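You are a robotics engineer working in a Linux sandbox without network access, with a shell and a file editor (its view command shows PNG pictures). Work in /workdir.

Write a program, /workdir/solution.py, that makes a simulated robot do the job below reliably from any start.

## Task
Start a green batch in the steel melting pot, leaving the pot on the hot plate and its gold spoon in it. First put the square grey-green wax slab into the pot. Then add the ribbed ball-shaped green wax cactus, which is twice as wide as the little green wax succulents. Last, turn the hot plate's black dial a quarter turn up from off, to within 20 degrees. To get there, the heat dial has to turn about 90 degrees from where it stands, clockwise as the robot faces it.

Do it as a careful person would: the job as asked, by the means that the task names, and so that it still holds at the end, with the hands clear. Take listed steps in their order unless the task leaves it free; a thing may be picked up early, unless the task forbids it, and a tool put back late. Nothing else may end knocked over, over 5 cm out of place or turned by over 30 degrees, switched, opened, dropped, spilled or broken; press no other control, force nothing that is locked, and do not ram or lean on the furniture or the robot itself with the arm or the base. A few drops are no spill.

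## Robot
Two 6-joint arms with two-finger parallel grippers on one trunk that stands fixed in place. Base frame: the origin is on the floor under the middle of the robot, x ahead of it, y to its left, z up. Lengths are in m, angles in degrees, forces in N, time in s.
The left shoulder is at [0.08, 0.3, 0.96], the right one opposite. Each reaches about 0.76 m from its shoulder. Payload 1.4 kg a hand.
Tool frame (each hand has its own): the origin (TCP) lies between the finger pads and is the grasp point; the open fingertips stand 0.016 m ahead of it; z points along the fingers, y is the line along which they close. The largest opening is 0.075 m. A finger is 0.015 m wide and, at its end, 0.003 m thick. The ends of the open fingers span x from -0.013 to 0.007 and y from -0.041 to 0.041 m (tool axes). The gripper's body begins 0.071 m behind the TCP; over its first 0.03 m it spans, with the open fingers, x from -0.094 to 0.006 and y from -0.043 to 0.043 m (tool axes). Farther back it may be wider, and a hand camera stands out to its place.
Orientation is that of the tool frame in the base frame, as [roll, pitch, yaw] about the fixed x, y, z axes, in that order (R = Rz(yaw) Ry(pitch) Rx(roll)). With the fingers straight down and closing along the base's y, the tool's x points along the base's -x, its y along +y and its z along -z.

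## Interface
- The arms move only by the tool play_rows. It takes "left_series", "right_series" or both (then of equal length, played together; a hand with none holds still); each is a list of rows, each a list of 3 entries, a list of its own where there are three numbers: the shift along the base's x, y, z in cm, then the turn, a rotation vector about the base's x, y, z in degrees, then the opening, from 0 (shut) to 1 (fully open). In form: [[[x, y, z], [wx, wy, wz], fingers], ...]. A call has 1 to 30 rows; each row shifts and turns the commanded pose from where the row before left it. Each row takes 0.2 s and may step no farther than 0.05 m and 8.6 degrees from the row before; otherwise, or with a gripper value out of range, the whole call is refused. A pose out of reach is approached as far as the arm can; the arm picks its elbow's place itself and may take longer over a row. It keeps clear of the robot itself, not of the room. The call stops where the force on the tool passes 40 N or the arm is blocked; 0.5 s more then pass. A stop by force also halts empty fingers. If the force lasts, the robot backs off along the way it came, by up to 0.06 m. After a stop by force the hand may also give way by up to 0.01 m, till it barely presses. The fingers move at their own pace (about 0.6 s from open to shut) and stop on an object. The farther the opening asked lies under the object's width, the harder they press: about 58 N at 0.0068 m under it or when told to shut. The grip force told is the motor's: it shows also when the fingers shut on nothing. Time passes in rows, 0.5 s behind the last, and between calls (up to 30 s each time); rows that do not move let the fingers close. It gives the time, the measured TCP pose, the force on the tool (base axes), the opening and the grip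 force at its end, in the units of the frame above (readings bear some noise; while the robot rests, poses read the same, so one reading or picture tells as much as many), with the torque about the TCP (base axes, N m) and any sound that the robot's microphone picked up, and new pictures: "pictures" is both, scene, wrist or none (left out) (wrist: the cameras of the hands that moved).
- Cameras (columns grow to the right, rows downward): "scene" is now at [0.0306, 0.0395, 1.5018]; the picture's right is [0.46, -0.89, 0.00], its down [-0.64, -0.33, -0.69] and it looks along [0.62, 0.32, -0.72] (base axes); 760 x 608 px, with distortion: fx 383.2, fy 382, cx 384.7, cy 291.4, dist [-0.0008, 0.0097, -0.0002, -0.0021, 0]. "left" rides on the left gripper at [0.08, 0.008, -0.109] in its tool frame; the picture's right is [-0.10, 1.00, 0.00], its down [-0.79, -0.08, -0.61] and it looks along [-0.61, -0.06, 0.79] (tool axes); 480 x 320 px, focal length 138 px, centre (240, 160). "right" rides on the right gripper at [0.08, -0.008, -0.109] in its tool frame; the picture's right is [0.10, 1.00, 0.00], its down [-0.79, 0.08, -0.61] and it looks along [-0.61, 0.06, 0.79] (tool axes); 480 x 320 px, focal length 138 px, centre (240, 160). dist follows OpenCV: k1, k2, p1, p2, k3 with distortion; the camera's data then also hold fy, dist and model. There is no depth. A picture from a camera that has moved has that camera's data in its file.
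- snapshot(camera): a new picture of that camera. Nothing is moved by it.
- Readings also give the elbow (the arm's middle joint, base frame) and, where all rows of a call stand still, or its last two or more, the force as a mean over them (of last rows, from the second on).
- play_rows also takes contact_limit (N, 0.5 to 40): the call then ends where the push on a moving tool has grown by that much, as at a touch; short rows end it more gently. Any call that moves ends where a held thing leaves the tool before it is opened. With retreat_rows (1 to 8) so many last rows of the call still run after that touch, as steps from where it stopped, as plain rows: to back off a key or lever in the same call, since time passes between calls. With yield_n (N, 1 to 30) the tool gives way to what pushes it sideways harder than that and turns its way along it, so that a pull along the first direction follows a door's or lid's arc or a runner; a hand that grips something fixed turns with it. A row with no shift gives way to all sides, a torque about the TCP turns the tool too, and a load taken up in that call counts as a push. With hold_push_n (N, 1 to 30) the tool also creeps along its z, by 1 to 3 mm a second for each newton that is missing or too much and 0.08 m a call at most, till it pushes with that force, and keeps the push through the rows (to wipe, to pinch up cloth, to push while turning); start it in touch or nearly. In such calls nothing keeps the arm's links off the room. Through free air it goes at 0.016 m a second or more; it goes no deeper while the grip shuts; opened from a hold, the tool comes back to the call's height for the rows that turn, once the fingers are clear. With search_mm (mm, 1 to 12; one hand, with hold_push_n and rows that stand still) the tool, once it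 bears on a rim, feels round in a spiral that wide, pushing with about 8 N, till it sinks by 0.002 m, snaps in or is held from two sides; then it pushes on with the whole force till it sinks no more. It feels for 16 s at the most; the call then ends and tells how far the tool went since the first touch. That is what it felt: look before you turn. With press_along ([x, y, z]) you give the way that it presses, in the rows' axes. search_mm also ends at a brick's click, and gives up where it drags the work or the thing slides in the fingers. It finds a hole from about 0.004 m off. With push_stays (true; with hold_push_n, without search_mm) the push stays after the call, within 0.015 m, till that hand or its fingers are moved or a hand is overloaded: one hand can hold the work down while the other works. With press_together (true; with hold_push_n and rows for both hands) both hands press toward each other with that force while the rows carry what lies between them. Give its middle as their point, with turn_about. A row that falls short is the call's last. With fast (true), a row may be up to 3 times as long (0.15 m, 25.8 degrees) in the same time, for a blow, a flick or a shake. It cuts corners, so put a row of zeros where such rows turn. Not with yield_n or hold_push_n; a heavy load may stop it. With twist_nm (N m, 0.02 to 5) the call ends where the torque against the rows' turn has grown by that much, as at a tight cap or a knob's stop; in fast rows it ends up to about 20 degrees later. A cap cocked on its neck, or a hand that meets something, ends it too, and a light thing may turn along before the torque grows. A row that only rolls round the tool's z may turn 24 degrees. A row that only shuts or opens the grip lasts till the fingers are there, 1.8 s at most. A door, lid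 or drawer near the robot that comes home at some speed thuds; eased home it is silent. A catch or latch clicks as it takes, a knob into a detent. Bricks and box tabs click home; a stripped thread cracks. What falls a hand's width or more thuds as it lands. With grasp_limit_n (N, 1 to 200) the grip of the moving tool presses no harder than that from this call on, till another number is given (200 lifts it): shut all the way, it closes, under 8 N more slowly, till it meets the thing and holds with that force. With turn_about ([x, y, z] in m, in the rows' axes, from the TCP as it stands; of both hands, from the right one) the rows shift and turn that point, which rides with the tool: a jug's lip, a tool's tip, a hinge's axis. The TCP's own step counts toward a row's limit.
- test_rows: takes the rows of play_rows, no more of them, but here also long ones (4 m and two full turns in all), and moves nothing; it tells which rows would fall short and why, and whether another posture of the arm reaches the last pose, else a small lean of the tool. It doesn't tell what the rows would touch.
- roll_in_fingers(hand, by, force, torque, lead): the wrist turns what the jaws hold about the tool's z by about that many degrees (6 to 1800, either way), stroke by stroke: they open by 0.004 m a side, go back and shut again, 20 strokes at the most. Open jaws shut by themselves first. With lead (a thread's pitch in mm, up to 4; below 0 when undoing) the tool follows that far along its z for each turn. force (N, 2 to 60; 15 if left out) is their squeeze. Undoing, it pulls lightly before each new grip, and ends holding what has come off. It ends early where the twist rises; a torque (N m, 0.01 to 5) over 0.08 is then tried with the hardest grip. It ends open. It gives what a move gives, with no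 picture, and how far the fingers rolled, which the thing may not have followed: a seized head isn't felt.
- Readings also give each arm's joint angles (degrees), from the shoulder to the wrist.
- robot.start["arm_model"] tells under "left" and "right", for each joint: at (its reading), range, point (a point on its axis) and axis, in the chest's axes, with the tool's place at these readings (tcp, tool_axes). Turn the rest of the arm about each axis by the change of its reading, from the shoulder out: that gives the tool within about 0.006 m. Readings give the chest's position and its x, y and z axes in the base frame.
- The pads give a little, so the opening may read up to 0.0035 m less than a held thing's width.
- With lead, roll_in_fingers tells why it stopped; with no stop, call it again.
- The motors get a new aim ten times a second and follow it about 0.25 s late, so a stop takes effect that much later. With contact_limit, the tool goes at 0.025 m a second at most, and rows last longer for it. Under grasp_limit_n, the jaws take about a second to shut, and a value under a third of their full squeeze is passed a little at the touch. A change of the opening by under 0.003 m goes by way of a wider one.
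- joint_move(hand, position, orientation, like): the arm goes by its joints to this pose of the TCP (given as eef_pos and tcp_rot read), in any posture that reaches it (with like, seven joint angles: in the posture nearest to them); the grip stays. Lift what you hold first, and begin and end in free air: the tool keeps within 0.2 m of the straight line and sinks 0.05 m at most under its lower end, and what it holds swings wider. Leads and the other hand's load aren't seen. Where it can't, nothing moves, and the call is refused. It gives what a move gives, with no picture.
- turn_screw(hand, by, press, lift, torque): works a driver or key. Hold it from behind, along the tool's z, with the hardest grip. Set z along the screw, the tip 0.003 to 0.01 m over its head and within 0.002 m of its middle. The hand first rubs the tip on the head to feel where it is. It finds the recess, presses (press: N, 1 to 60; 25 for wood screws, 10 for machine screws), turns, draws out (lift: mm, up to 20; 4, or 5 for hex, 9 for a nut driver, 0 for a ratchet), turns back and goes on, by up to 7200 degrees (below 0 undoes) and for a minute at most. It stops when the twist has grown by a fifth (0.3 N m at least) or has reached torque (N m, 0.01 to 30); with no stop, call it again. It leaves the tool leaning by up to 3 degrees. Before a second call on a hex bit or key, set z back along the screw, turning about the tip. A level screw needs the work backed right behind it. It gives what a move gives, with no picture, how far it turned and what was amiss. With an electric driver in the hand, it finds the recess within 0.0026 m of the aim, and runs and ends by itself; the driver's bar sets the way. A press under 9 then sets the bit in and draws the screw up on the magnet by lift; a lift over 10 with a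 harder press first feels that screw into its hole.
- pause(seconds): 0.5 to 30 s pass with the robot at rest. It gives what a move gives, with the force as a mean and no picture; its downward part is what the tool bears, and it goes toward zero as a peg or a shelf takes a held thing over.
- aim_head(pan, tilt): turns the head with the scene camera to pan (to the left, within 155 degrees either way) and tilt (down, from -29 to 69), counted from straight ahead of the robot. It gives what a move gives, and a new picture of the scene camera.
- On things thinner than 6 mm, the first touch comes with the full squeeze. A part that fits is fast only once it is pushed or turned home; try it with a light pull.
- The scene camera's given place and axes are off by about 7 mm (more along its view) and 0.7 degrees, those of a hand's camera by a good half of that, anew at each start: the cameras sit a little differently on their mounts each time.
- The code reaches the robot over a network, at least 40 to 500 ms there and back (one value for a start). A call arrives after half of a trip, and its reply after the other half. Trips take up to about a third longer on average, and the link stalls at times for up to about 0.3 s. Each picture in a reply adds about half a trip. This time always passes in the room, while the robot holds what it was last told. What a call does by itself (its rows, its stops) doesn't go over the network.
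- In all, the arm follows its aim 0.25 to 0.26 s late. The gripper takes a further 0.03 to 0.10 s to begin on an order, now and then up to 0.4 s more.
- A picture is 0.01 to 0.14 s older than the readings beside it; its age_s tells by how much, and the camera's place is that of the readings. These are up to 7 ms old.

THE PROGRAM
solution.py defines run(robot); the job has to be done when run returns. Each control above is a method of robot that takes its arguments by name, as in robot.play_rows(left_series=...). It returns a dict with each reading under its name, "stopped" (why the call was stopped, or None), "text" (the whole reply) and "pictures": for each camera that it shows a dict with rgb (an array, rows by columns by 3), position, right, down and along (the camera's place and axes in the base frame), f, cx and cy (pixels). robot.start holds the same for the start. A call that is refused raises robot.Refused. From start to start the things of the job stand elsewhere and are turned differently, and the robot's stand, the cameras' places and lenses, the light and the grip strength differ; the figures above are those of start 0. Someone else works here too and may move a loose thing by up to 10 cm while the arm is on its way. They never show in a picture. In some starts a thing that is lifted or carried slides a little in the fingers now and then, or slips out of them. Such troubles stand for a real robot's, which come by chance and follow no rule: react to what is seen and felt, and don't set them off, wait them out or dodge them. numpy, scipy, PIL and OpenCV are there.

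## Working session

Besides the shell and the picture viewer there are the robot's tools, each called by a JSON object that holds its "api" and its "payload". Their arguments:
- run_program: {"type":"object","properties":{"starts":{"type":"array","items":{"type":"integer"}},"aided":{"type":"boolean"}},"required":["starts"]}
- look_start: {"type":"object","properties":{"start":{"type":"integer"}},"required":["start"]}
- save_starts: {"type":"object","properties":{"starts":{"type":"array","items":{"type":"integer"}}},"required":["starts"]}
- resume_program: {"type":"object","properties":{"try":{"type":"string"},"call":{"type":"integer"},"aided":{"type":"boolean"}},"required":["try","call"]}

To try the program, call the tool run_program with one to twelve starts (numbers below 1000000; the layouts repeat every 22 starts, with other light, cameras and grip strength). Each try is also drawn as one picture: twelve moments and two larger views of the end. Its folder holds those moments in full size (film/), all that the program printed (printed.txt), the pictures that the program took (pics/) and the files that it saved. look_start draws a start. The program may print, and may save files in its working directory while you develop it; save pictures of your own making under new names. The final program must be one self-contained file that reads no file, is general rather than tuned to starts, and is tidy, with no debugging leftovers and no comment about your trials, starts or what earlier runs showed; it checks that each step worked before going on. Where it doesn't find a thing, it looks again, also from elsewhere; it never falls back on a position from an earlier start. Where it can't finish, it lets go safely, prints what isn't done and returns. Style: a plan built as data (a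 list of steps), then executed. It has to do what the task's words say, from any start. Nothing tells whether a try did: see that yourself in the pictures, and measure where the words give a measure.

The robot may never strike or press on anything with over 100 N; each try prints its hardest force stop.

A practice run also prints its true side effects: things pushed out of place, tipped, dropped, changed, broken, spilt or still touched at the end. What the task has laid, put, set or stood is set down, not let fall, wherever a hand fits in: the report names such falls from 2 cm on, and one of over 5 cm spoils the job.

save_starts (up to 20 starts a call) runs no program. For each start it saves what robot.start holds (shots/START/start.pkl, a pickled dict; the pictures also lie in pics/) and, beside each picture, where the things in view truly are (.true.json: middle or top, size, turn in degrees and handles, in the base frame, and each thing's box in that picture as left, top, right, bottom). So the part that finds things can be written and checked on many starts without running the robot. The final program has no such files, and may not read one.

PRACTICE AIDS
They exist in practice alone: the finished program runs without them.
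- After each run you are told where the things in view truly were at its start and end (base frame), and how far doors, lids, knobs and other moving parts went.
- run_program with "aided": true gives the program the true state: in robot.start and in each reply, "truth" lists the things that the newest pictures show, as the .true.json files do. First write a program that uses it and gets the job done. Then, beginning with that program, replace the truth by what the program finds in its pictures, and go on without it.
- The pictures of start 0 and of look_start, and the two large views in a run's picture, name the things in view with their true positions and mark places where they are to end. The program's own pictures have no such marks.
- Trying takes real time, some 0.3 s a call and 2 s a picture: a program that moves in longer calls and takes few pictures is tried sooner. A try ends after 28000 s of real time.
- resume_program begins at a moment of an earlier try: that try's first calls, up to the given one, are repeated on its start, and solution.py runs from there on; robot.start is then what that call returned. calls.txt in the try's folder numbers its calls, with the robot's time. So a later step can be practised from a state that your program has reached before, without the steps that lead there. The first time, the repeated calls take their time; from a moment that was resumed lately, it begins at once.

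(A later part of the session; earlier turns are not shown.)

```bash
cd /workdir; ls; ls src dev runs; wc -l src/*.py; cat src/a_base.py src/b_arm.py
```

```text
dev
lib.py
pics
runs
shots
solution.py
src
start0
tab.py
dev:
ba.py
ba2.py
drv.py
e1.py
e2.py
e3.py
e4.py
env.py
geo.py
kin.py
mock.py
off.py
t1.py
t2.py
t3.py
t4.py
t5.py
vis.py
x1.py
x2.py

runs:
003_start0
004_start1
005_start1
006_start0
006_start14
006_start16
006_start17
006_start19
006_start3
006_start4
006_start6
007_start14
007_start17
007_start19
007_start4
008_start0
009_start0
009_start14
009_start17
009_start4
010_start1

src:
a_base.py
b_arm.py
c_view.py
d_hand.py
e_find.py
f_wax.py
g_release.py
h_job.py
   59 src/a_base.py
  134 src/b_arm.py
  156 src/c_view.py
   67 src/d_hand.py
  197 src/e_find.py
  106 src/f_wax.py
   67 src/g_release.py
   59 src/h_job.py
  845 total
"""Start a green wax batch: slab into the pot, cactus into the pot, heat dial a quarter turn up.

The left arm does the job.  The head camera gives a first map of the desk; the hand camera
then measures each thing again, relative to the fingers, right before it is touched.
Lengths are in metres and angles in degrees.
"""
from collections import namedtuple

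import cv2
import numpy as np
from scipy import ndimage
from scipy.optimize import least_squares, minimize
from scipy.spatial.transform import Rotation

UP = np.array([0.0, 0.0, 1.0])


class Failed(Exception):
    """A step could not be completed."""


# ---------------------------------------------------------------- geometry

def unit(v):
    v = np.asarray(v, float)
    return v / np.maximum(np.linalg.norm(v, axis=-1, keepdims=True), 1e-12)


def turn(rotvec):
    """Rotation matrix of a rotation vector in degrees."""
    return Rotation.from_rotvec(rotvec, degrees=True).as_matrix()


def rotvec(matrix):
    return Rotation.from_matrix(matrix).as_rotvec(degrees=True)


def heading(yaw):
    a = np.radians(yaw)
    return np.stack([np.cos(a), np.sin(a), np.zeros_like(a)], -1)


def bearing(v):
    return np.degrees(np.arctan2(v[1], v[0]))


def wrap(angle, period=360):
    return (angle + period / 2) % period - period / 2


def tool_axes(azimuth, tilt, roll=0):
    """Fingers tilted from straight down toward an azimuth, with the hand camera trailing."""
    return turn([0, 0, azimuth]) @ turn([0, -tilt, 0]) @ np.diag([-1.0, 1, -1]) @ turn([0, 0, roll])


def circle(radius, z=0.0, n=36):
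    return radius * heading(np.arange(n) * 360 / n) + z * UP


# ---------------------------------------------------------------- the arm

class Arm:
    """Kinematics and motion of the left arm, with its joint friction allowed for."""

    JOINTS = [0, 1, 3, 4, 5, 6]
    FRICTION = np.array([0.17, 0.6, 0.5, 0.33, 0.33, 0.3])   # how far each joint stops short
    MIN_ELBOW = 24
    MAX_GAP = 0.075

    def __init__(self, robot):
        self.robot = robot
        model, chest = robot.start["arm_model"]["left"], np.array(robot.start["chest position"])
        self.zero = np.array(model["at"])[self.JOINTS]
        self.limits = np.array(model["range"])[self.JOINTS] + [2.0, -2.0]
        self.limits[2, 0] = self.MIN_ELBOW
        self.points = np.array(model["point"])[self.JOINTS] + chest
        self.axes = unit(np.array(model["axis"])[self.JOINTS])
        self.zero_tcp = np.array(model["tcp"]) + chest
        self.read(robot.start)
        self.zero_axes = self.R
        self.grip = 1.0
        self.rebase()

    def read(self, reply):
        self.reply = reply
        self.p = np.array(reply["left_eef_pos"])
        self.R = Rotation.from_euler("xyz", reply["left_tcp_rot"], degrees=True).as_matrix()
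        self.q = np.array(reply["left_joint angles"])[self.JOINTS]
        self.gap = reply["left_finger_gap"]

    def rebase(self):
        """Take the measured pose as the commanded one."""
        self.goal = self.inverse(self.p, self.R, self.q)[0]
        self.command = self.forward(self.goal)[:2]
        self.lead, self.trim = np.zeros(6), np.zeros(6)

    def forward(self, q):
        """TCP, tool axes, and each joint's point and axis."""
        R, t, points, axes = np.eye(3), np.zeros(3), [], []
        for point, axis, angle in zip(self.points, self.axes, np.radians(q - self.zero)):
            points.append(R @ point + t)
            axes.append(R @ axis)
            R = R @ cv2.Rodrigues(axis * angle)[0]
            t = points[-1] - R @ point
        return R @ self.zero_tcp + t, R @ self.zero_axes, np.array(points), np.array(axes)

    def inverse(self, p, R, seed=None):
        """The joint angles that come nearest to a pose, and by how much they miss it."""
        q = np.array(self.zero if seed is None else seed, float)
        for _ in range(30):
            t, Q, points, axes = self.forward(q)
            miss = np.r_[p - t, 0.2 * cv2.Rodrigues(R @ Q.T)[0].ravel()]
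            J = np.vstack([np.cross(axes, t - points).T, 0.2 * axes.T])
            step = np.degrees(np.linalg.solve(J.T @ J + 1e-4 * np.eye(6), J.T @ miss))
            new = np.clip(q + step / max(1, np.abs(step).max() / 20), *self.limits.T)
            if np.abs(new - q).max() < 0.005:
                break
            q = new
        return q, np.linalg.norm(miss)

    def reaches(self, p, R):
        return self.inverse(p, R)[1] < 5e-4

    def leaned(self, p, R):
        """The axes R, leaned outward just as far as the arm needs to reach p."""
        across = np.cross(unit((p - self.points[0]) * [1, 1, 0]), UP)
        for lean in range(0, 60, 3):
            if self.reaches(p, turn(lean * across) @ R):
                return turn(lean * across) @ R
        raise Failed("a place is out of reach")

    def line(self, p, R, speed):
        """Joint angles, one set a row, along a straight line of the tool."""
        p0, R0 = self.forward(self.goal)[:2]
        spin = rotvec(R @ R0.T)
        rows = int(np.ceil(max(np.linalg.norm(p - p0) / (0.2 * speed), np.linalg.norm(spin) / 5, 1)))
        path = [self.goal]
        for s in np.arange(1, rows + 1) / rows:
            path.append(self.inverse(p0 + s * (p - p0), turn(s * spin) @ R0, path[-1])[0])
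        return path[1:]

    def swing(self, p, R, speed):
        """Joint angles, one set a row, along a straight line of the joints."""
        end, miss = self.inverse(p, R, self.goal)
        if miss > 0.003:
            raise Failed("a pose is out of reach")
        length = np.linalg.norm(p - self.forward(self.goal)[0])
        rows = int(np.ceil(max(length / (0.2 * speed), np.abs(end - self.goal).max() / 4, 1)))
        return list(np.linspace(self.goal, end, rows + 1)[1:])

    def rows_to(self, q):
        """The rows that take the command to joint angles q, leading each joint by its friction."""
        self.lead = np.clip(self.lead + 8 * (q - self.goal), -self.FRICTION, self.FRICTION)
        self.goal = q
        p, R = self.forward(q + self.lead + self.trim)[:2]
        shift, spin = p - self.command[0], rotvec(R @ self.command[1].T)
        self.command = p, R
        n = int(np.ceil(max(np.linalg.norm(shift) / 0.048, np.linalg.norm(spin) / 8.4, 1)))
        return [[(100 * shift / n).tolist(), (spin / n).tolist(), self.grip]] * n

    def play(self, path, rest=1, picture=False, **options):
        """Run a joint path.  False if the call was stopped on the way."""
        rows = [row for q in path for row in self.rows_to(q)]
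        rows += [[[0, 0, 0], [0, 0, 0], self.grip]] * rest
        for first in range(0, len(rows), 30):
            pictures = "wrist" if picture and first + 30 >= len(rows) else "none"
            self.read(self.robot.play_rows(left_series=rows[first:first + 30], pictures=pictures, **options))
            if self.reply["stopped"]:
                self.rebase()
                return False
        return True

    def settle(self, tolerance=0.002, tries=4):
        """Trim the command until the tool reads where it was sent."""
        for _ in range(tries):
            if np.linalg.norm(self.forward(self.goal)[0] - self.p) < tolerance:
                break
            short = self.goal - self.inverse(self.p, self.R, self.goal)[0]
            self.lead = np.clip(self.lead + short, -self.FRICTION, self.FRICTION)
            self.trim = np.clip(self.trim + 0.7 * short, -2, 2)
            self.play([self.goal])

    def move(self, p, R, speed=0.15, straight=False, exact=False, **options):
        done = self.play((self.line if straight else self.swing)(np.array(p, float), R, speed), **options)
        if done and exact:
            self.settle()
        return done

    def set_gap(self, gap, **options):
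        self.grip = float(np.clip(gap / self.MAX_GAP, 0, 1))
        return self.play([], rest=2, **options)
```

```bash
cd /workdir; cat src/c_view.py src/d_hand.py
```

```text
# ---------------------------------------------------------------- pictures

class View:
    """A picture with the pose and lens of the camera that took it."""

    def __init__(self, picture):
        self.rgb = np.asarray(picture["rgb"], np.float32)
        self.grey = self.rgb.mean(2)
        self.pos = np.array(picture["position"], float)
        axes = np.stack([picture["right"], picture["down"], picture["along"]], 1)
        self.R = Rotation.from_matrix(axes).as_matrix()
        self.K = np.array([[picture["f"], 0, picture["cx"] - 0.5],
                           [0, picture.get("fy", picture["f"]), picture["cy"] - 0.5], [0, 0, 1]])
        self.dist = np.array(picture.get("dist", np.zeros(5)), float)
        self.hidden = np.zeros(self.grey.shape, np.uint8)   # pixels covered by the hand
        self.tcp, self.error = self.pos, np.eye(3)   # error: from the hand's read axes to its true ones

    def project(self, points):
        c = (np.asarray(points, float) - self.pos) @ self.R
        x, y = np.moveaxis(c[..., :2] / np.maximum(c[..., 2:], 1e-3), -1, 0)
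        if self.dist.any():
            k1, k2, p1, p2, k3 = self.dist
            r = np.minimum(x * x + y * y, 3)
            g = 1 + r * (k1 + r * (k2 + r * k3))
            x, y = x * g + 2 * p1 * x * y + p2 * (r + 2 * x * x), y * g + p1 * (r + 2 * y * y) + 2 * p2 * x * y
        return np.stack([self.K[0, 0] * x + self.K[0, 2], self.K[1, 1] * y + self.K[1, 2]], -1)

    def rays(self, pixels):
        xy = cv2.undistortPoints(np.array(pixels, float).reshape(-1, 1, 2), self.K, self.dist).reshape(-1, 2)
        return unit(np.c_[xy, np.ones(len(xy))] @ self.R.T)

    def on_level(self, pixels, z):
        """Where the pixels' rays meet the height z."""
        d = self.rays(pixels)
        return self.pos + d * ((z - self.pos[2]) / np.minimum(d[:, 2], -1e-3))[:, None]

    def sees(self, pixels):
        h, w = self.grey.shape
        u, v = np.moveaxis(np.round(pixels).astype(int), -1, 0)
        inside = (u > 0) & (u < w - 1) & (v > 0) & (v < h - 1)
        return inside & (self.hidden[v.clip(0, h - 1), u.clip(0, w - 1)] == 0)

    def mask(self, points, grow=0):
        """The pixels covered by the convex hull of the points."""
        mask = np.zeros_like(self.hidden)
        cv2.fillConvexPoly(mask, cv2.convexHull(self.project(points).clip(-2000, 2000).round().astype(np.int32)), 1)
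        return cv2.dilate(mask, np.ones((2 * grow + 1,) * 2, np.uint8))

    def correct(self, rotation):
        """Turn the camera, and the hand that bears it, about the TCP."""
        self.pos = self.tcp + rotation @ (self.pos - self.tcp)
        self.R, self.error = rotation @ self.R, rotation @ self.error


def sample(image, pixels):
    return ndimage.map_coordinates(image, [pixels[..., 1], pixels[..., 0]], order=1, mode="nearest")


def room_axes_error(view, yaw, span, ignore=None):
    """The small rotation that brings a picture's straight edges in line with the room's axes."""
    image = (255 * (view.grey / 255) ** 0.7).astype(np.uint8)
    found = cv2.createLineSegmentDetector(cv2.LSD_REFINE_STD, 0.8, 0.6, 1.2).detect(image)[0]
    ends = np.zeros((0, 2, 2)) if found is None else found.reshape(-1, 2, 2).astype(float)
    length = np.linalg.norm(ends[:, 0] - ends[:, 1], axis=1)
    keep = (length > 14) & view.sees(ends.mean(1))
    if keep.sum() < 5:
        return np.eye(3)
    a, b, length = view.rays(ends[keep, 0]), view.rays(ends[keep, 1]), length[keep]
    normal, middle = unit(np.cross(a, b)), unit(a + b)
    if ignore is not None:
        keep = ~ignore(middle)
        normal, middle, length = normal[keep], middle[keep], length[keep]
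    noise, span = np.radians(0.25) + 0.35 / length, np.array(span, float)

    def slant(w):
        axes = np.swapaxes(turn(w), -1, -2) @ turn([0, 0, yaw])
        return normal @ axes / np.sqrt(np.maximum(1 - (middle @ axes) ** 2, 0.05))

    grid = np.stack(np.meshgrid(*[np.arange(-s, s + 0.1) for s in span]), -1).reshape(-1, 3)
    support = np.exp(-0.5 * (np.abs(slant(grid)).min(-1) / (noise + 0.009)) ** 2) @ length / 40
    w = grid[np.argmax(support - 2 * ((grid / span) ** 2).sum(1))]
    for _ in range(3):
        off = np.abs(slant(w))
        rows = np.flatnonzero(off.min(1) < 3 * noise + 0.009)
        axis = off.argmin(1)[rows]
        w = least_squares(lambda w: np.r_[slant(w)[rows, axis] / noise[rows], 2 * w / span], w, loss="cauchy").x
    return turn(w)


def hull_edges(view, points):
    """Index pairs that run round the outline of a convex body in the picture."""
    order = cv2.convexHull(view.project(points).astype(np.float32), returnPoints=False).ravel()
    return np.c_[order, np.roll(order, -1)]


def trace(view, image, ends, reach):
    """Look across projected edges for the steepest fall of the image from inside to outside.

    Gives, for places along the edges: the edge's index, the share along it, the outward
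    normal, the pixel found and the steepness there."""
    span = ends[:, 1] - ends[:, 0]
    length = np.linalg.norm(span, axis=1)
    arc = np.arange(0.5, length.sum(), max(1.5, length.sum() / 200))
    edge = np.searchsorted(np.cumsum(length), arc)
    share = 1 - (np.cumsum(length)[edge] - arc) / length[edge]
    normal = unit(span[edge, ::-1] * [1, -1])
    start = ends[edge, 0] + share[:, None] * span[edge]
    steps = np.arange(-reach - 2, reach + 2.1, 0.5)
    pixels = start[:, None] + steps[:, None] * normal[:, None]
    fall = -ndimage.gaussian_filter1d(sample(image, pixels), 1.5, axis=1, order=1, mode="nearest")
    k = 4 + np.argmax((fall * np.exp(-0.5 * (steps / reach) ** 2))[:, 4:-4], 1)
    before, peak, after = (fall[np.arange(len(k)), k + i] for i in (-1, 0, 1))
    offset = steps[k] + 0.5 * np.clip(0.5 * (after - before) / np.maximum(2 * peak - before - after, 1e-6), -1, 1)
    found = start + offset[:, None] * normal
    ok = view.sees(start) & view.sees(found) & (peak > 0)
    return edge[ok], share[ok], normal[ok], found[ok], peak[ok]


Fit = namedtuple("Fit", "x agreement")


def fit_outlines(parts, guess, spread, reaches=(6, 4, 2.5, 2), marks=lambda x: []):
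    """Fit a model's parameters so that its edges lie on edges in pictures.

    Each part is (view, image, points(x), edges); edges=None takes the outline of a convex body.
    The agreement is the share of the visible edges that were found where the model has them."""
    guess, spread = np.array(guess, float), np.array(spread, float)
    x = guess
    for reach in reaches:
        traced = []
        for view, image, points, edges in parts:
            edges = hull_edges(view, points(x)) if edges is None else edges
            edge, share, normal, found, peak = trace(view, image, view.project(points(x))[edges], reach)
            if len(edge):
                weight = np.minimum(peak / np.percentile(peak, 60), 1)
                traced.append((view, points, edges[edge], share[:, None], normal, found, weight))
        if sum(len(t[2]) for t in traced) < 12:
            return Fit(x, 0.0)
        weights = np.concatenate([t[-1] for t in traced])

        def misses(x):
            out = []
            for view, points, pairs, share, normal, found, _ in traced:
                ends = view.project(points(x))[pairs]
                out.append(((ends[:, 0] * (1 - share) + ends[:, 1] * share - found) * normal).sum(1))
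            return np.concatenate(out)

        def residuals(x):
            miss, soft = misses(x), reach / 4
            robust = np.sign(miss) * soft * np.sqrt(np.log1p((miss / soft) ** 2))
            return np.r_[weights * robust, 3 * np.array(marks(x)), (x - guess) / spread]

        x = least_squares(residuals, x, x_scale=spread, max_nfev=12).x
    return Fit(x, float(np.mean((np.abs(misses(x)) < 1) & (weights > 0.25))))


# ---------------------------------------------------------------- the hand and its camera

TIP = 0.016          # how far the fingertips stand ahead of the TCP
UNDERSIDE = 0.007    # tool x of the fingers' straight edge, on the camera's side
FINGER = np.array([  # a finger's outline as the hand camera sees it; y counts from its pad
    [UNDERSIDE, 0.0224, -0.0602], [UNDERSIDE, 0.0217, -0.0476], [UNDERSIDE, 0.0057, -0.0099],
    [UNDERSIDE, 0.0009, TIP], [UNDERSIDE, 0.0, TIP], [-0.0054, 0.0, TIP], [-0.0476, 0.0021, -0.03]])


def finger_outlines(gap):
    one = FINGER + [0, gap / 2, 0]
    return np.vstack([one, one * [1, -1, 1]])


def calibrate_mount(shots):
    """The hand camera's true place on the hand, from the outline of the fingers.

    shots are (picture, TCP, tool axes, gap), taken against a plain wall."""
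    parts = []
    for picture, p, R, gap in shots:
        view = View(picture)
        view.pos, view.R = R.T @ (view.pos - p), R.T @ view.R
        chain = np.arange(6 if gap > 0.03 else 4)
        edges = np.vstack([np.c_[chain + 1, chain], np.c_[chain + 7, chain + 8]])

        def points(x, gap=gap, eye=view.pos):
            return eye + (finger_outlines(gap) - eye - x[:3]) @ turn(x[3:])

        parts.append((view, -view.grey, points, edges))
    fit = fit_outlines(parts, np.zeros(6), [0.004, 0.004, 0.006, 0.4, 0.4, 0.4], reaches=(14, 8, 5, 3, 2))
    if fit.agreement < 0.6:
        return None
    return view.pos + fit.x[:3], turn(fit.x[3:]) @ view.R


def hand_view(shot, mount, desk):
    """The hand camera's view, with the hand masked and its true orientation taken from the room."""
    picture, p, R, gap = shot
    view = View(picture)
    view.tcp, view.pos, view.R = p, p + R @ mount[0], R @ mount[1]
    finger = np.vstack([FINGER, [[-0.094, 0.0, -0.06], [-0.094, 0.022, -0.06]]]) + [0, gap / 2, 0]
    plate = np.array([[x, y, z] for x in (0.008, -0.094) for y in (-0.047, 0.047) for z in (-0.06, -0.092)])
    motor = np.vstack([circle(0.032, z, 8) for z in (-0.092, -0.14)]) - [0.044, 0, 0]
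    for part in (finger, finger * [1, -1, 1], plate, motor):
        view.hidden |= view.mask(p + part @ R.T, grow=2)
    view.correct(room_axes_error(view, desk.yaw, (6, 6, 6), desk.beyond_side(view.pos)))
    return view


class Desk:
    """The desk's frame: origin at the dial's pivot, x into the desk, y along it to the left."""

    def __init__(self, origin, yaw):
        self.origin, self.yaw, self.axes = np.array(origin, float), yaw, turn([0, 0, yaw])

    def to_base(self, points):
        return self.origin + np.asarray(points) @ self.axes.T

    def from_base(self, points):
        return (np.asarray(points) - self.origin) @ self.axes

    def beyond_side(self, eye):
        """A test for rays that pass to the right of the desk, where things stand askew."""
        corner = self.to_base([-0.12, -0.22, 0]) - eye
        return lambda rays: np.cross(corner, rays)[:, 2] < 0
```

```bash
cd /workdir; cat src/e_find.py
```

```text
# ---------------------------------------------------------------- the hot plate and the pot

TABLE = 0.75
DIAL_HEIGHT = 0.028
DIAL_RADIUS = 0.0145
DIAL_FACE = -0.0165
BURNER = np.array([0.074, 0.030, 0.0262])      # middle of the burner's foot, in the desk's frame
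BURNER_RADIUS = 0.053
MARKS = [((0.0039, 0.0745, -0.0006), 0.6, 1.1),    # yellow triangle, red lamp and orange sticker:
         ((0.0044, 0.0560, 0.0095), -0.4, 0.3),    # place on the housing and range of hue
         ((0.0245, 0.0780, 0.0271), 0.25, 0.62)]
POT_RIM = TABLE + 0.130
POT_DEPTH = 0.062
POT_INNER, POT_OUTER = 0.0555, 0.063
HANDLE_LENGTH, HANDLE_HALF_WIDTH = 0.177, 0.0155


def round_dial(radius, x, angles):
    """Points round the dial's axis in the desk's frame; angles run clockwise from the top."""
    a = np.radians(angles)
    return np.stack(np.broadcast_arrays(x, -radius * np.sin(a), radius * np.cos(a)), -1)


def lattice(half, step):
    """Offsets that fill a box with these half sizes."""
    axes = [step * np.arange(-int(h / step), int(h / step) + 1) for h in half]
    return np.stack(np.meshgrid(*axes), -1).reshape(-1, len(half))


def brightness(view, points):
    """Log brightness at the points; NaN where they are not seen."""
    pixels = view.project(points)
    return np.where(view.sees(pixels), np.log(sample(view.grey, pixels) + 15), np.nan)


def contrast(light, dark, most):
    return np.nan_to_num(np.clip(light - dark, -most, most)).mean(-1) / most


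def best_offset(score, half, step):
    """The offset in a box with the highest score, searched coarsely and then finely."""
    offsets = lattice(half, step)
    scores = np.concatenate([score(part) for part in np.array_split(offsets, 1 + len(offsets) // 4000)])
    fine = lattice(step * (np.array(half) > 0), step / 2)
    offsets = (offsets[np.argsort(scores)[-20:], None] + fine).reshape(-1, 3)
    scores = score(offsets)
    return offsets[scores.argmax()], scores.max()


def spot_hot_plate(view, desk, half, step):
    """Search for the black dial and the black burner on their white housing."""
    top, front = np.arange(-110, 31, 20), heading(np.arange(120, 221, 12.5))
    pairs = [(round_dial(0.026, 0.003, top), round_dial(0.009, -0.008, top)),
             (BURNER + 0.061 * front, BURNER + 0.05 * front + 0.006 * UP)]

    def score(offsets):
        return np.minimum(*[contrast(*[brightness(view, desk.to_base(p) + offsets[:, None]) for p in pair], 1.2)
                            for pair in pairs])

    offset, best = best_offset(score, half, step)
    return Desk(desk.origin + offset, desk.yaw) if best > 0.45 else None


def warm_spots(view):
    """Centres and hues (0 red, 1 yellow) of the small warm-coloured spots in a picture."""
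    red, green, blue = np.moveaxis(cv2.GaussianBlur(view.rgb, (0, 0), 0.7), -1, 0)
    warmth = np.log((red + 10) / (blue + 10))
    warmth -= cv2.resize(ndimage.median_filter(warmth[::4, ::4], 15), warmth.shape[::-1])
    labels = ndimage.label(warmth > 0.2)[0]
    spots = [[-99, -99, -9]]
    for label, (rows, cols) in enumerate(ndimage.find_objects(labels), 1):
        if min(rows.start, cols.start) < 4 or rows.stop > len(red) - 4 or cols.stop > len(red[0]) - 4:
            continue
        box = np.s_[rows.start - 4:rows.stop + 4, cols.start - 4:cols.stop + 4]
        core = labels[box] == label
        if 3 <= core.sum() < 1500:
            near = ndimage.binary_dilation(core, iterations=2)
            weight = (red[box] - blue[box] * np.median((red[box] / (blue[box] + 0.1))[~near])) * near
            row, col = ndimage.center_of_mass(np.maximum(weight - 0.15 * weight.max(), 1e-6))
            hue = (green[box] - blue[box])[core].sum() / (red[box] - blue[box])[core].sum()
            spots.append([col + cols.start - 4, row + rows.start - 4, hue])
    return np.array(spots)


def measure_hot_plate(view, desk, half):
    """The desk's frame as this hand view has it.  Also corrects the view's orientation."""
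    desk = spot_hot_plate(view, desk, (half,) * 3, 0.004)
    if desk is None:
        return None
    ring = np.arange(0, 360, 7.5)
    dial = np.vstack([round_dial(DIAL_RADIUS, DIAL_FACE, ring), round_dial(0.018, 0.002, ring)])
    front = BURNER + BURNER_RADIUS * heading(np.arange(100, 241, 5.0))
    chain = np.c_[np.arange(1, len(front)), np.arange(len(front) - 1)]
    spots, seen = warm_spots(view), []
    for place, low, high in MARKS:
        pixel = view.project(desk.to_base(place))
        away = np.linalg.norm(spots[:, :2] - pixel, axis=1) + 99 * ((spots[:, 2] < low) | (spots[:, 2] > high))
        if away.min() < 0.012 * view.K[0, 0] / np.linalg.norm(desk.to_base(place) - view.pos):
            seen.append((place, spots[away.argmin(), :2]))

    def placed(points):
        return lambda x: desk.origin + x[:3] + np.asarray(points) @ (turn(x[3:]) @ desk.axes).T

    def marks(x):
        return np.ravel([view.project(placed(place)(x)) - pixel for place, pixel in seen])

    fit = fit_outlines([(view, -view.grey, placed(dial), None), (view, -view.grey, placed(front), chain)],
                       np.zeros(6), [0.01] * 3 + [0.7] * 3, (4, 3, 2), marks=marks)
    if fit.agreement < 0.4:
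        return None
    back = turn(-fit.x[3:])
    view.correct(back)
    return Desk(view.tcp + back @ (desk.origin + fit.x[:3] - view.tcp), desk.yaw)


def rim_directions(view, rim):
    """Directions from the pot's middle: all round, and those in which the inner wall is seen."""
    far = bearing(rim - view.pos)
    return heading(far + np.arange(-180, 181, 7.5)), heading(far + np.arange(-112.5, 113, 7.5))


def spot_pot(view, guess, half, step):
    """Search for the pot's rim: a ring that is lighter than what lies on either side."""
    around, wall = rim_directions(view, guess)

    def score(offsets):
        def ring(directions, radius, z):
            return brightness(view, guess + offsets[:, None] + radius * directions + z * UP)

        inner = contrast(ring(wall, POT_INNER + 0.003, -0.001), ring(wall, POT_INNER - 0.003, -0.005), 0.5)
        flange = ring(around, POT_OUTER - 0.002, 0)
        outer = contrast(flange, ring(around, POT_OUTER + 0.004, -0.001), 0.3)
        black_inside = np.maximum(contrast(flange - 0.7, ring(around, 0.03, 0), 0.3), 0)   # as the burner is
        return 0.6 * inner + 0.4 * outer - (black_inside if view.dist.any() else 0)

    offset, best = best_offset(score, half, step)
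    DEBUG.append(round(float(best), 2))
    return guess + offset if best > 0.25 else None


def measure_pot(view, guess, half):
    """The middle of the pot's rim as this hand view has it."""
    centre = spot_pot(view, guess, half, 0.003)
    if centre is None:
        return None
    around, wall = rim_directions(view, centre)

    def arc(points):
        chain = np.c_[np.arange(len(points) - 1), np.arange(1, len(points))]
        return view, view.grey, lambda x: centre + x[:3] + points @ turn([x[3], x[4], 0]).T, chain

    fit = fit_outlines([arc(POT_INNER * wall - 0.002 * UP), arc(POT_OUTER * around[::-1] - 0.001 * UP)],
                       np.zeros(5), [0.004] * 3 + [0.4] * 2, (3, 2, 2))
    DEBUG.append((round(fit.agreement, 2), (fit.x[:3] * 1000).round(1).tolist()))
    return centre + fit.x[:3] if fit.agreement > 0.35 else None


def line_strength(view, image, points, across):
    """How much the image stands out along thin lines; points and across end in (n, 3)."""
    pixels = [view.project(points + k * across) for k in (0, -1, 1)]
    middle, left, right = (sample(image, p) for p in pixels)
    rise = np.minimum(middle - left, middle - right)
    return np.where(view.sees(pixels[0]), rise, 0)


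def find_handle(view, rim):
    """A score for each whole degree: does the pot's two-wire handle point that way?"""
    out = heading(np.arange(360.0))[:, None]
    side = np.cross(UP, out)
    along = np.linspace(POT_OUTER + 0.004, HANDLE_LENGTH - 0.012, 30)[:, None]
    light = np.log(view.grey + 15)
    pink = np.log((view.rgb[..., 0] + 15) / (view.rgb[..., 1] + 15))
    total = 0
    for sign in (-1, 1):
        wire = rim + along * out + sign * HANDLE_HALF_WIDTH * side - 0.004 * UP
        rises = [line_strength(view, image, wire, 0.005 * side) for image in (light, -light, 3 * pink)]
        total = total + np.clip(np.max(rises, 0), 0, 0.25).mean(1)
    return ndimage.gaussian_filter1d(total, 1.0, mode="wrap")


def find_spoon(view, rim):
    """The spoon's lower and upper end, from the rim's middle, and how clearly it is seen."""
    red, green, blue = np.moveaxis(np.log(view.rgb + 15), -1, 0)
    gold = np.minimum(red, green + 0.25) - blue
    out = heading(np.arange(0, 360, 1.5))[:, None, None]
    aside = np.arange(-0.03, 0.031, 0.003)[:, None, None]
    low = -0.02 * out + aside * np.cross(UP, out) - (POT_DEPTH - 0.002) * UP
    span = POT_INNER * out + 0.002 * UP - low
    shaft = rim + low + np.linspace(0.3, 1.35, 24)[:, None] * span
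    across = 0.006 * unit(np.cross(span, rim - view.pos))
    score = np.clip(line_strength(view, gold, shaft, across), 0, 0.4).mean(-1)
    score *= np.sqrt(np.linalg.norm(np.cross(unit(span), unit(rim - view.pos)), axis=-1))[..., 0]
    i, j = np.unravel_index(score.argmax(), score.shape)
    return np.array([low[i, j, 0], low[i, j, 0] + 0.135 * unit(span[i, j, 0])]), score[i, j]


DEBUG = []
```

```bash
cd /workdir; cat src/f_wax.py src/g_release.py src/h_job.py
```

```text
# ---------------------------------------------------------------- the wax

SLAB_SIDE, SLAB_HEIGHT = 0.056, 0.019
CACTUS_RADIUS, CACTUS_HEIGHT = 0.026, 0.028

Pose = namedtuple("Pose", "p R")   # of a piece of wax: the middle of its underside, and its axes


def rounded_square(side, z, corner=0.011):
    quarters = [(side / 2 - corner) * np.sqrt(2) * heading(a + 45.0) + corner * heading(a + np.linspace(0, 90, 5))
                for a in (0, 90, 180, 270)]
    return np.vstack(quarters) + z * UP


def balanced(view, around):
    """The picture without its colour cast, judged by the grey and white table tops."""
    h, w = view.grey.shape
    pixels = np.stack(np.meshgrid(np.arange(2, w, 5), np.arange(2, h, 5)), -1).reshape(-1, 2)
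    colours = np.log(cv2.blur(view.rgb, (5, 5))[pixels[:, 1], pixels[:, 0]] + 1)
    near = np.linalg.norm(view.on_level(pixels, TABLE) - around, axis=1) < 0.3
    tints = (colours - colours[:, 1:2])[near & view.sees(pixels) & (colours.min(1) > 4.2) & (colours.max(1) < 5.5)]
    cast = np.zeros(3)
    for width in (0.15, 0.08, 0.05):
        close = np.abs(tints - cast).max(1) < width
        if close.sum() > 30:
            cast = np.median(tints[close], 0)
    return view.rgb * np.exp(-cast).astype(np.float32)


class Slab:
    name = "wax slab"
    width, height = SLAB_SIDE, SLAB_HEIGHT
    outline = rounded_square(SLAB_SIDE, SLAB_HEIGHT)
    body = np.vstack([outline, lattice((0.025, 0.025, 0), 0.008)])

    @staticmethod
    def pixels(rgb):
        red, green, blue = np.moveaxis(np.log(cv2.GaussianBlur(rgb, (0, 0), 1.3) + 5), -1, 0)
        return (green - blue > 0.085) & (green - blue < 0.33) & (green - red > -0.005) & (green - red < 0.15)

    @staticmethod
    def edge_image(rgb):
        red, green, blue = np.moveaxis(rgb, -1, 0)
        return np.maximum(2 * green - red - blue, -5) + 0.1 * green

    @staticmethod
    def judge(view, blob):
        """The pose of a slab that would show as this blob, and how badly its size fits."""
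        flat = view.on_level(np.argwhere(blob)[:, ::-1], TABLE + SLAB_HEIGHT)[:, :2]
        centre, size, yaw = cv2.minAreaRect(flat.astype(np.float32))
        misfit = np.abs(np.log((np.array(size) + 1e-6) / (SLAB_SIDE + 0.003))).max()
        return Pose(np.array([*centre, TABLE]), turn([0, 0, yaw])), misfit


class Cactus:
    name = "wax cactus"
    width, height = 2 * CACTUS_RADIUS, CACTUS_HEIGHT
    outline = np.vstack([circle((CACTUS_RADIUS - 0.001) * r, CACTUS_HEIGHT * z, 24) for r, z in
                         [(0.96, 0.02), (1, 0.2), (0.95, 0.45), (0.8, 0.7), (0.58, 0.88), (0.3, 0.97)]])
    body = np.vstack([outline[::2], lattice((0.017, 0.017, 0), 0.008)])

    @staticmethod
    def pixels(rgb):
        red, green, blue = np.moveaxis(np.log(cv2.GaussianBlur(rgb, (0, 0), 1.0) + 8), -1, 0)
        return (green - red > 0.2) & (green - blue > 0.15)

    @staticmethod
    def edge_image(rgb):
        red, green, blue = np.moveaxis(rgb, -1, 0)
        return np.clip((green - np.maximum(red, blue)) / np.sqrt(green + 10), 0, 2.5)

    @staticmethod
    def judge(view, blob):
        """The pose of a cactus that would show as this blob, and how badly its size fits."""
        depth = ndimage.distance_transform_edt(ndimage.binary_fill_holes(blob))
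        pixel = np.argwhere(depth > 0.9 * depth.max()).mean(0)[::-1]
        centre = view.on_level([pixel], TABLE + 0.4 * CACTUS_HEIGHT)[0]
        pose = Pose(np.array([*centre[:2], TABLE]), np.eye(3))
        expected = cv2.distanceTransform(view.mask(pose.p + Cactus.outline), cv2.DIST_L2, 5).max()
        return pose, abs(np.log(depth.max() / max(expected, 1)))


def spot_wax(view, wax, around, radius):
    """The blob of this wax's colour whose size fits best, as a pose on the table."""
    rgb = balanced(view, around)
    mask = cv2.morphologyEx(wax.pixels(rgb).astype(np.uint8), cv2.MORPH_CLOSE, np.ones((3, 3)))
    mask = cv2.morphologyEx(mask & (1 - view.hidden), cv2.MORPH_OPEN, np.ones((3, 3)))
    count, labels, stats, centres = cv2.connectedComponentsWithStats(mask)
    near = np.linalg.norm(view.on_level(centres, TABLE) - around, axis=1) < radius
    found = [wax.judge(view, labels == i) for i in range(1, count) if near[i] and stats[i, cv2.CC_STAT_AREA] > 50]
    DEBUG.append(sorted(round(float(f[1]), 2) for f in found)[:3])
    pose, misfit = min(found, key=lambda f: f[1], default=(None, 9))
    return pose if misfit < 0.26 else None


def measure_wax(view, wax, guess, height_spread):
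    """The pose of a piece of wax that lies near the guess, from its outline."""
    def placed(x):
        return guess.p + x[:3] + wax.outline @ (turn([0, 0, x[3]]) @ guess.R).T

    fit = fit_outlines([(view, wax.edge_image(balanced(view, guess.p)), placed, None)],
                       np.zeros(4), [0.02, 0.02, height_spread, 10])
    DEBUG.append(round(fit.agreement, 2))
    return Pose(guess.p + fit.x[:3], turn([0, 0, fit.x[3]]) @ guess.R) if fit.agreement > 0.4 else None


# ---------------------------------------------------------------- where to let go in the pot

SHELF_FRONT, SHELF_LOW, SHELF_HIGH = 0.18, TABLE + 0.215, TABLE + 0.24

Pot = namedtuple("Pot", "rim handle spoon")   # the rim's middle, the handle's yaw, the spoon's ends


def hand_points(gap):
    """Points on the fingers, the gripper's body and its camera, in the tool frame."""
    points = []
    for z in np.arange(TIP, -0.066, -0.006):
        thick = np.interp(z, [-0.0476, -0.01, TIP], [0.0225, 0.006, 0.0025])
        back = np.interp(z, [-0.053, -0.045, -0.03, TIP], [-0.094, -0.068, -0.0476, -0.006])
        points += [[x, side * (gap / 2 + t), z] for x in (back, UNDERSIDE) for t in (0, thick) for side in (1, -1)]
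    points += [[x, y, z] for x in (0.008, -0.094) for y in np.linspace(-0.045, 0.045, 5) for z in (-0.064, -0.09)]
    points += [[x, 0.008, -0.122] for x in np.arange(-0.01, 0.08, 0.012)]
    points += [[x, y, z] for x, z in [(0.075, -0.122), (0.09, -0.108), (0.108, -0.126), (0.092, -0.141)]
               for y in (-0.007, 0.023)]
    return np.array(points)


def floor_under(points, pot, side_gap, top_gap, floor):
    """How low points may be lowered over the pot; all heights count from its rim."""
    flat = points[..., :2]
    wall = POT_INNER - 0.002 - side_gap
    bottom = floor + top_gap
    height = np.interp(np.linalg.norm(flat, axis=-1),
                       [wall - 0.012, wall - 0.001, wall, POT_INNER, POT_OUTER + 0.012, POT_OUTER + 0.013],
                       [bottom, max(bottom, 0.015 - POT_DEPTH), -0.002, top_gap + 0.002, top_gap + 0.002, -0.06])
    along, aside = flat @ heading(pot.handle)[:2], flat @ heading(pot.handle + 90)[:2]
    over_handle = (along > POT_OUTER) & (along < HANDLE_LENGTH + 0.015) & (np.abs(aside) < HANDLE_HALF_WIDTH + 0.018)
    height = np.where(over_handle, np.maximum(height, 0.01), height)
    low, span = pot.spoon[0], pot.spoon[1] - pot.spoon[0]
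    share = np.clip((flat - low[:2]) @ span[:2] / (span[:2] @ span[:2]), 0, 1)
    over_spoon = np.linalg.norm(flat - low[:2] - share[..., None] * span[:2], axis=-1) < max(side_gap, 0.0045)
    return np.where(over_spoon, np.maximum(height, low[2] + share * span[2] + 0.002), height)


def plan_release(arm, desk, pot, wax, held, error, floor):
    """The reachable tool pose that holds the wax lowest in the pot and touches nothing.

    held is the wax's pose in the tool frame; error turns read tool axes into true ones."""
    hand = hand_points(wax.width + 0.002)
    body = held.p + wax.body @ held.R.T
    middle = held.p + held.R[:, 2] * wax.height / 2
    radial = bearing(pot.rim - arm.points[0])
    places = lattice((0.024, 0.024, 0), 0.004)
    options = []
    for swing, tilt, roll in lattice((3, 5, 2), 1) * [10, 4, 12] + [0, 44, 0]:
        R = tool_axes(radial + swing, tilt, roll)
        tcp = places - R @ middle * [1, 1, 0]
        for points, gaps in ((hand, (0.006, 0.006, -POT_DEPTH)), (body, (0.004, 0.002, floor))):
            cloud = tcp[:, None] + points @ R.T
            lift = (floor_under(cloud, pot, *gaps) - cloud[..., 2]).max(1)
            tcp[:, 2] += lift if points is hand else np.maximum(lift, 0)
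        cloud = pot.rim + tcp[:, None] + hand @ R.T
        under_shelf = ((desk.from_base(cloud)[..., 0] > SHELF_FRONT - 0.012) & (cloud[..., 2] > SHELF_LOW - 0.09)).any(1)
        cost = tcp[:, 2] + (R @ middle)[2] + 0.15 * np.linalg.norm(places, axis=1) + under_shelf
        best = cost.argmin()
        options.append((cost[best] + 6e-5 * (abs(swing) + abs(roll)), tcp[best], R, (swing, tilt, roll)))
    for cost, tcp, R, info in sorted(options, key=lambda option: option[0]):
        if cost < 0 and all(arm.reaches(pot.rim + tcp + h * UP, error.T @ R) for h in (0, 0.025)):
            DEBUG.append(info)
            return tcp, R
    raise Failed("no way into the pot")


# ---------------------------------------------------------------- the job

PARK = np.array([0.24, 0.52, 1.13])     # out of the head camera's way, fingers against the wall
TRAVEL = TABLE + 0.2                    # TCP height that clears everything on the desk


class Job:
    def __init__(self, robot):
        self.robot, self.arm = robot, Arm(robot)
        self.mount = self.desk = self.pot = None
        self.places = {}
        self.error = np.eye(3)          # from the hand's read axes to its true ones, as last seen

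    def shot(self):
        arm = self.arm
        picture = self.robot.snapshot(camera="left")["pictures"]["left"]
        LOG.append((self.tag, dict(arm.reply, pictures={"left": picture})))
        return picture, arm.p, arm.R, arm.gap

    def look(self):
        view = hand_view(self.shot(), self.mount, self.desk)
        self.error = view.error
        return view

    def go(self, p, R, **options):
        """Bring the hand to p with the true axes R, or as near to those axes as it reaches."""
        if not self.arm.move(p, self.arm.leaned(p, self.error.T @ R), **options):
            raise Failed("the arm was stopped: %s" % self.arm.reply["stopped"])

    def radial(self, p):
        return bearing(p - self.arm.points[0])

    def park(self):
        arm = self.arm
        self.go(np.r_[arm.p[:2] - 0.03 * heading(self.radial(arm.p))[:2], max(arm.p[2], TRAVEL + 0.02)],
                tool_axes(self.radial(arm.p), 25))
        self.go(PARK, tool_axes(50, 65), speed=0.2)

    def calibrate(self):
        self.park()
        shots = []
        for gap in (0, Arm.MAX_GAP):
            self.arm.set_gap(gap)
            shots.append(self.shot())
        self.mount = calibrate_mount(shots)

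    def survey(self):
        reply = self.robot.aim_head(pan=5, tilt=52)
        LOG.append(("scene", reply))
        view = View(reply["pictures"]["scene"])
        self.desk = spot_hot_plate(view, Desk([0.55, 0.2, TABLE + DIAL_HEIGHT], 45), (0.35, 0.4, 0), 0.006)
        rim = spot_pot(view, np.r_[self.desk.to_base(BURNER)[:2], POT_RIM], (0.07, 0.07, 0), 0.003)
        self.handle_scores = find_handle(view, rim)
        self.pot = Pot(rim, self.handle_scores.argmax(), find_spoon(view, rim)[0])
        for wax in (Slab, Cactus):
            self.places[wax] = spot_wax(view, wax, np.array([0.45, 0.25, TABLE]), 0.5)


LOG = []
```

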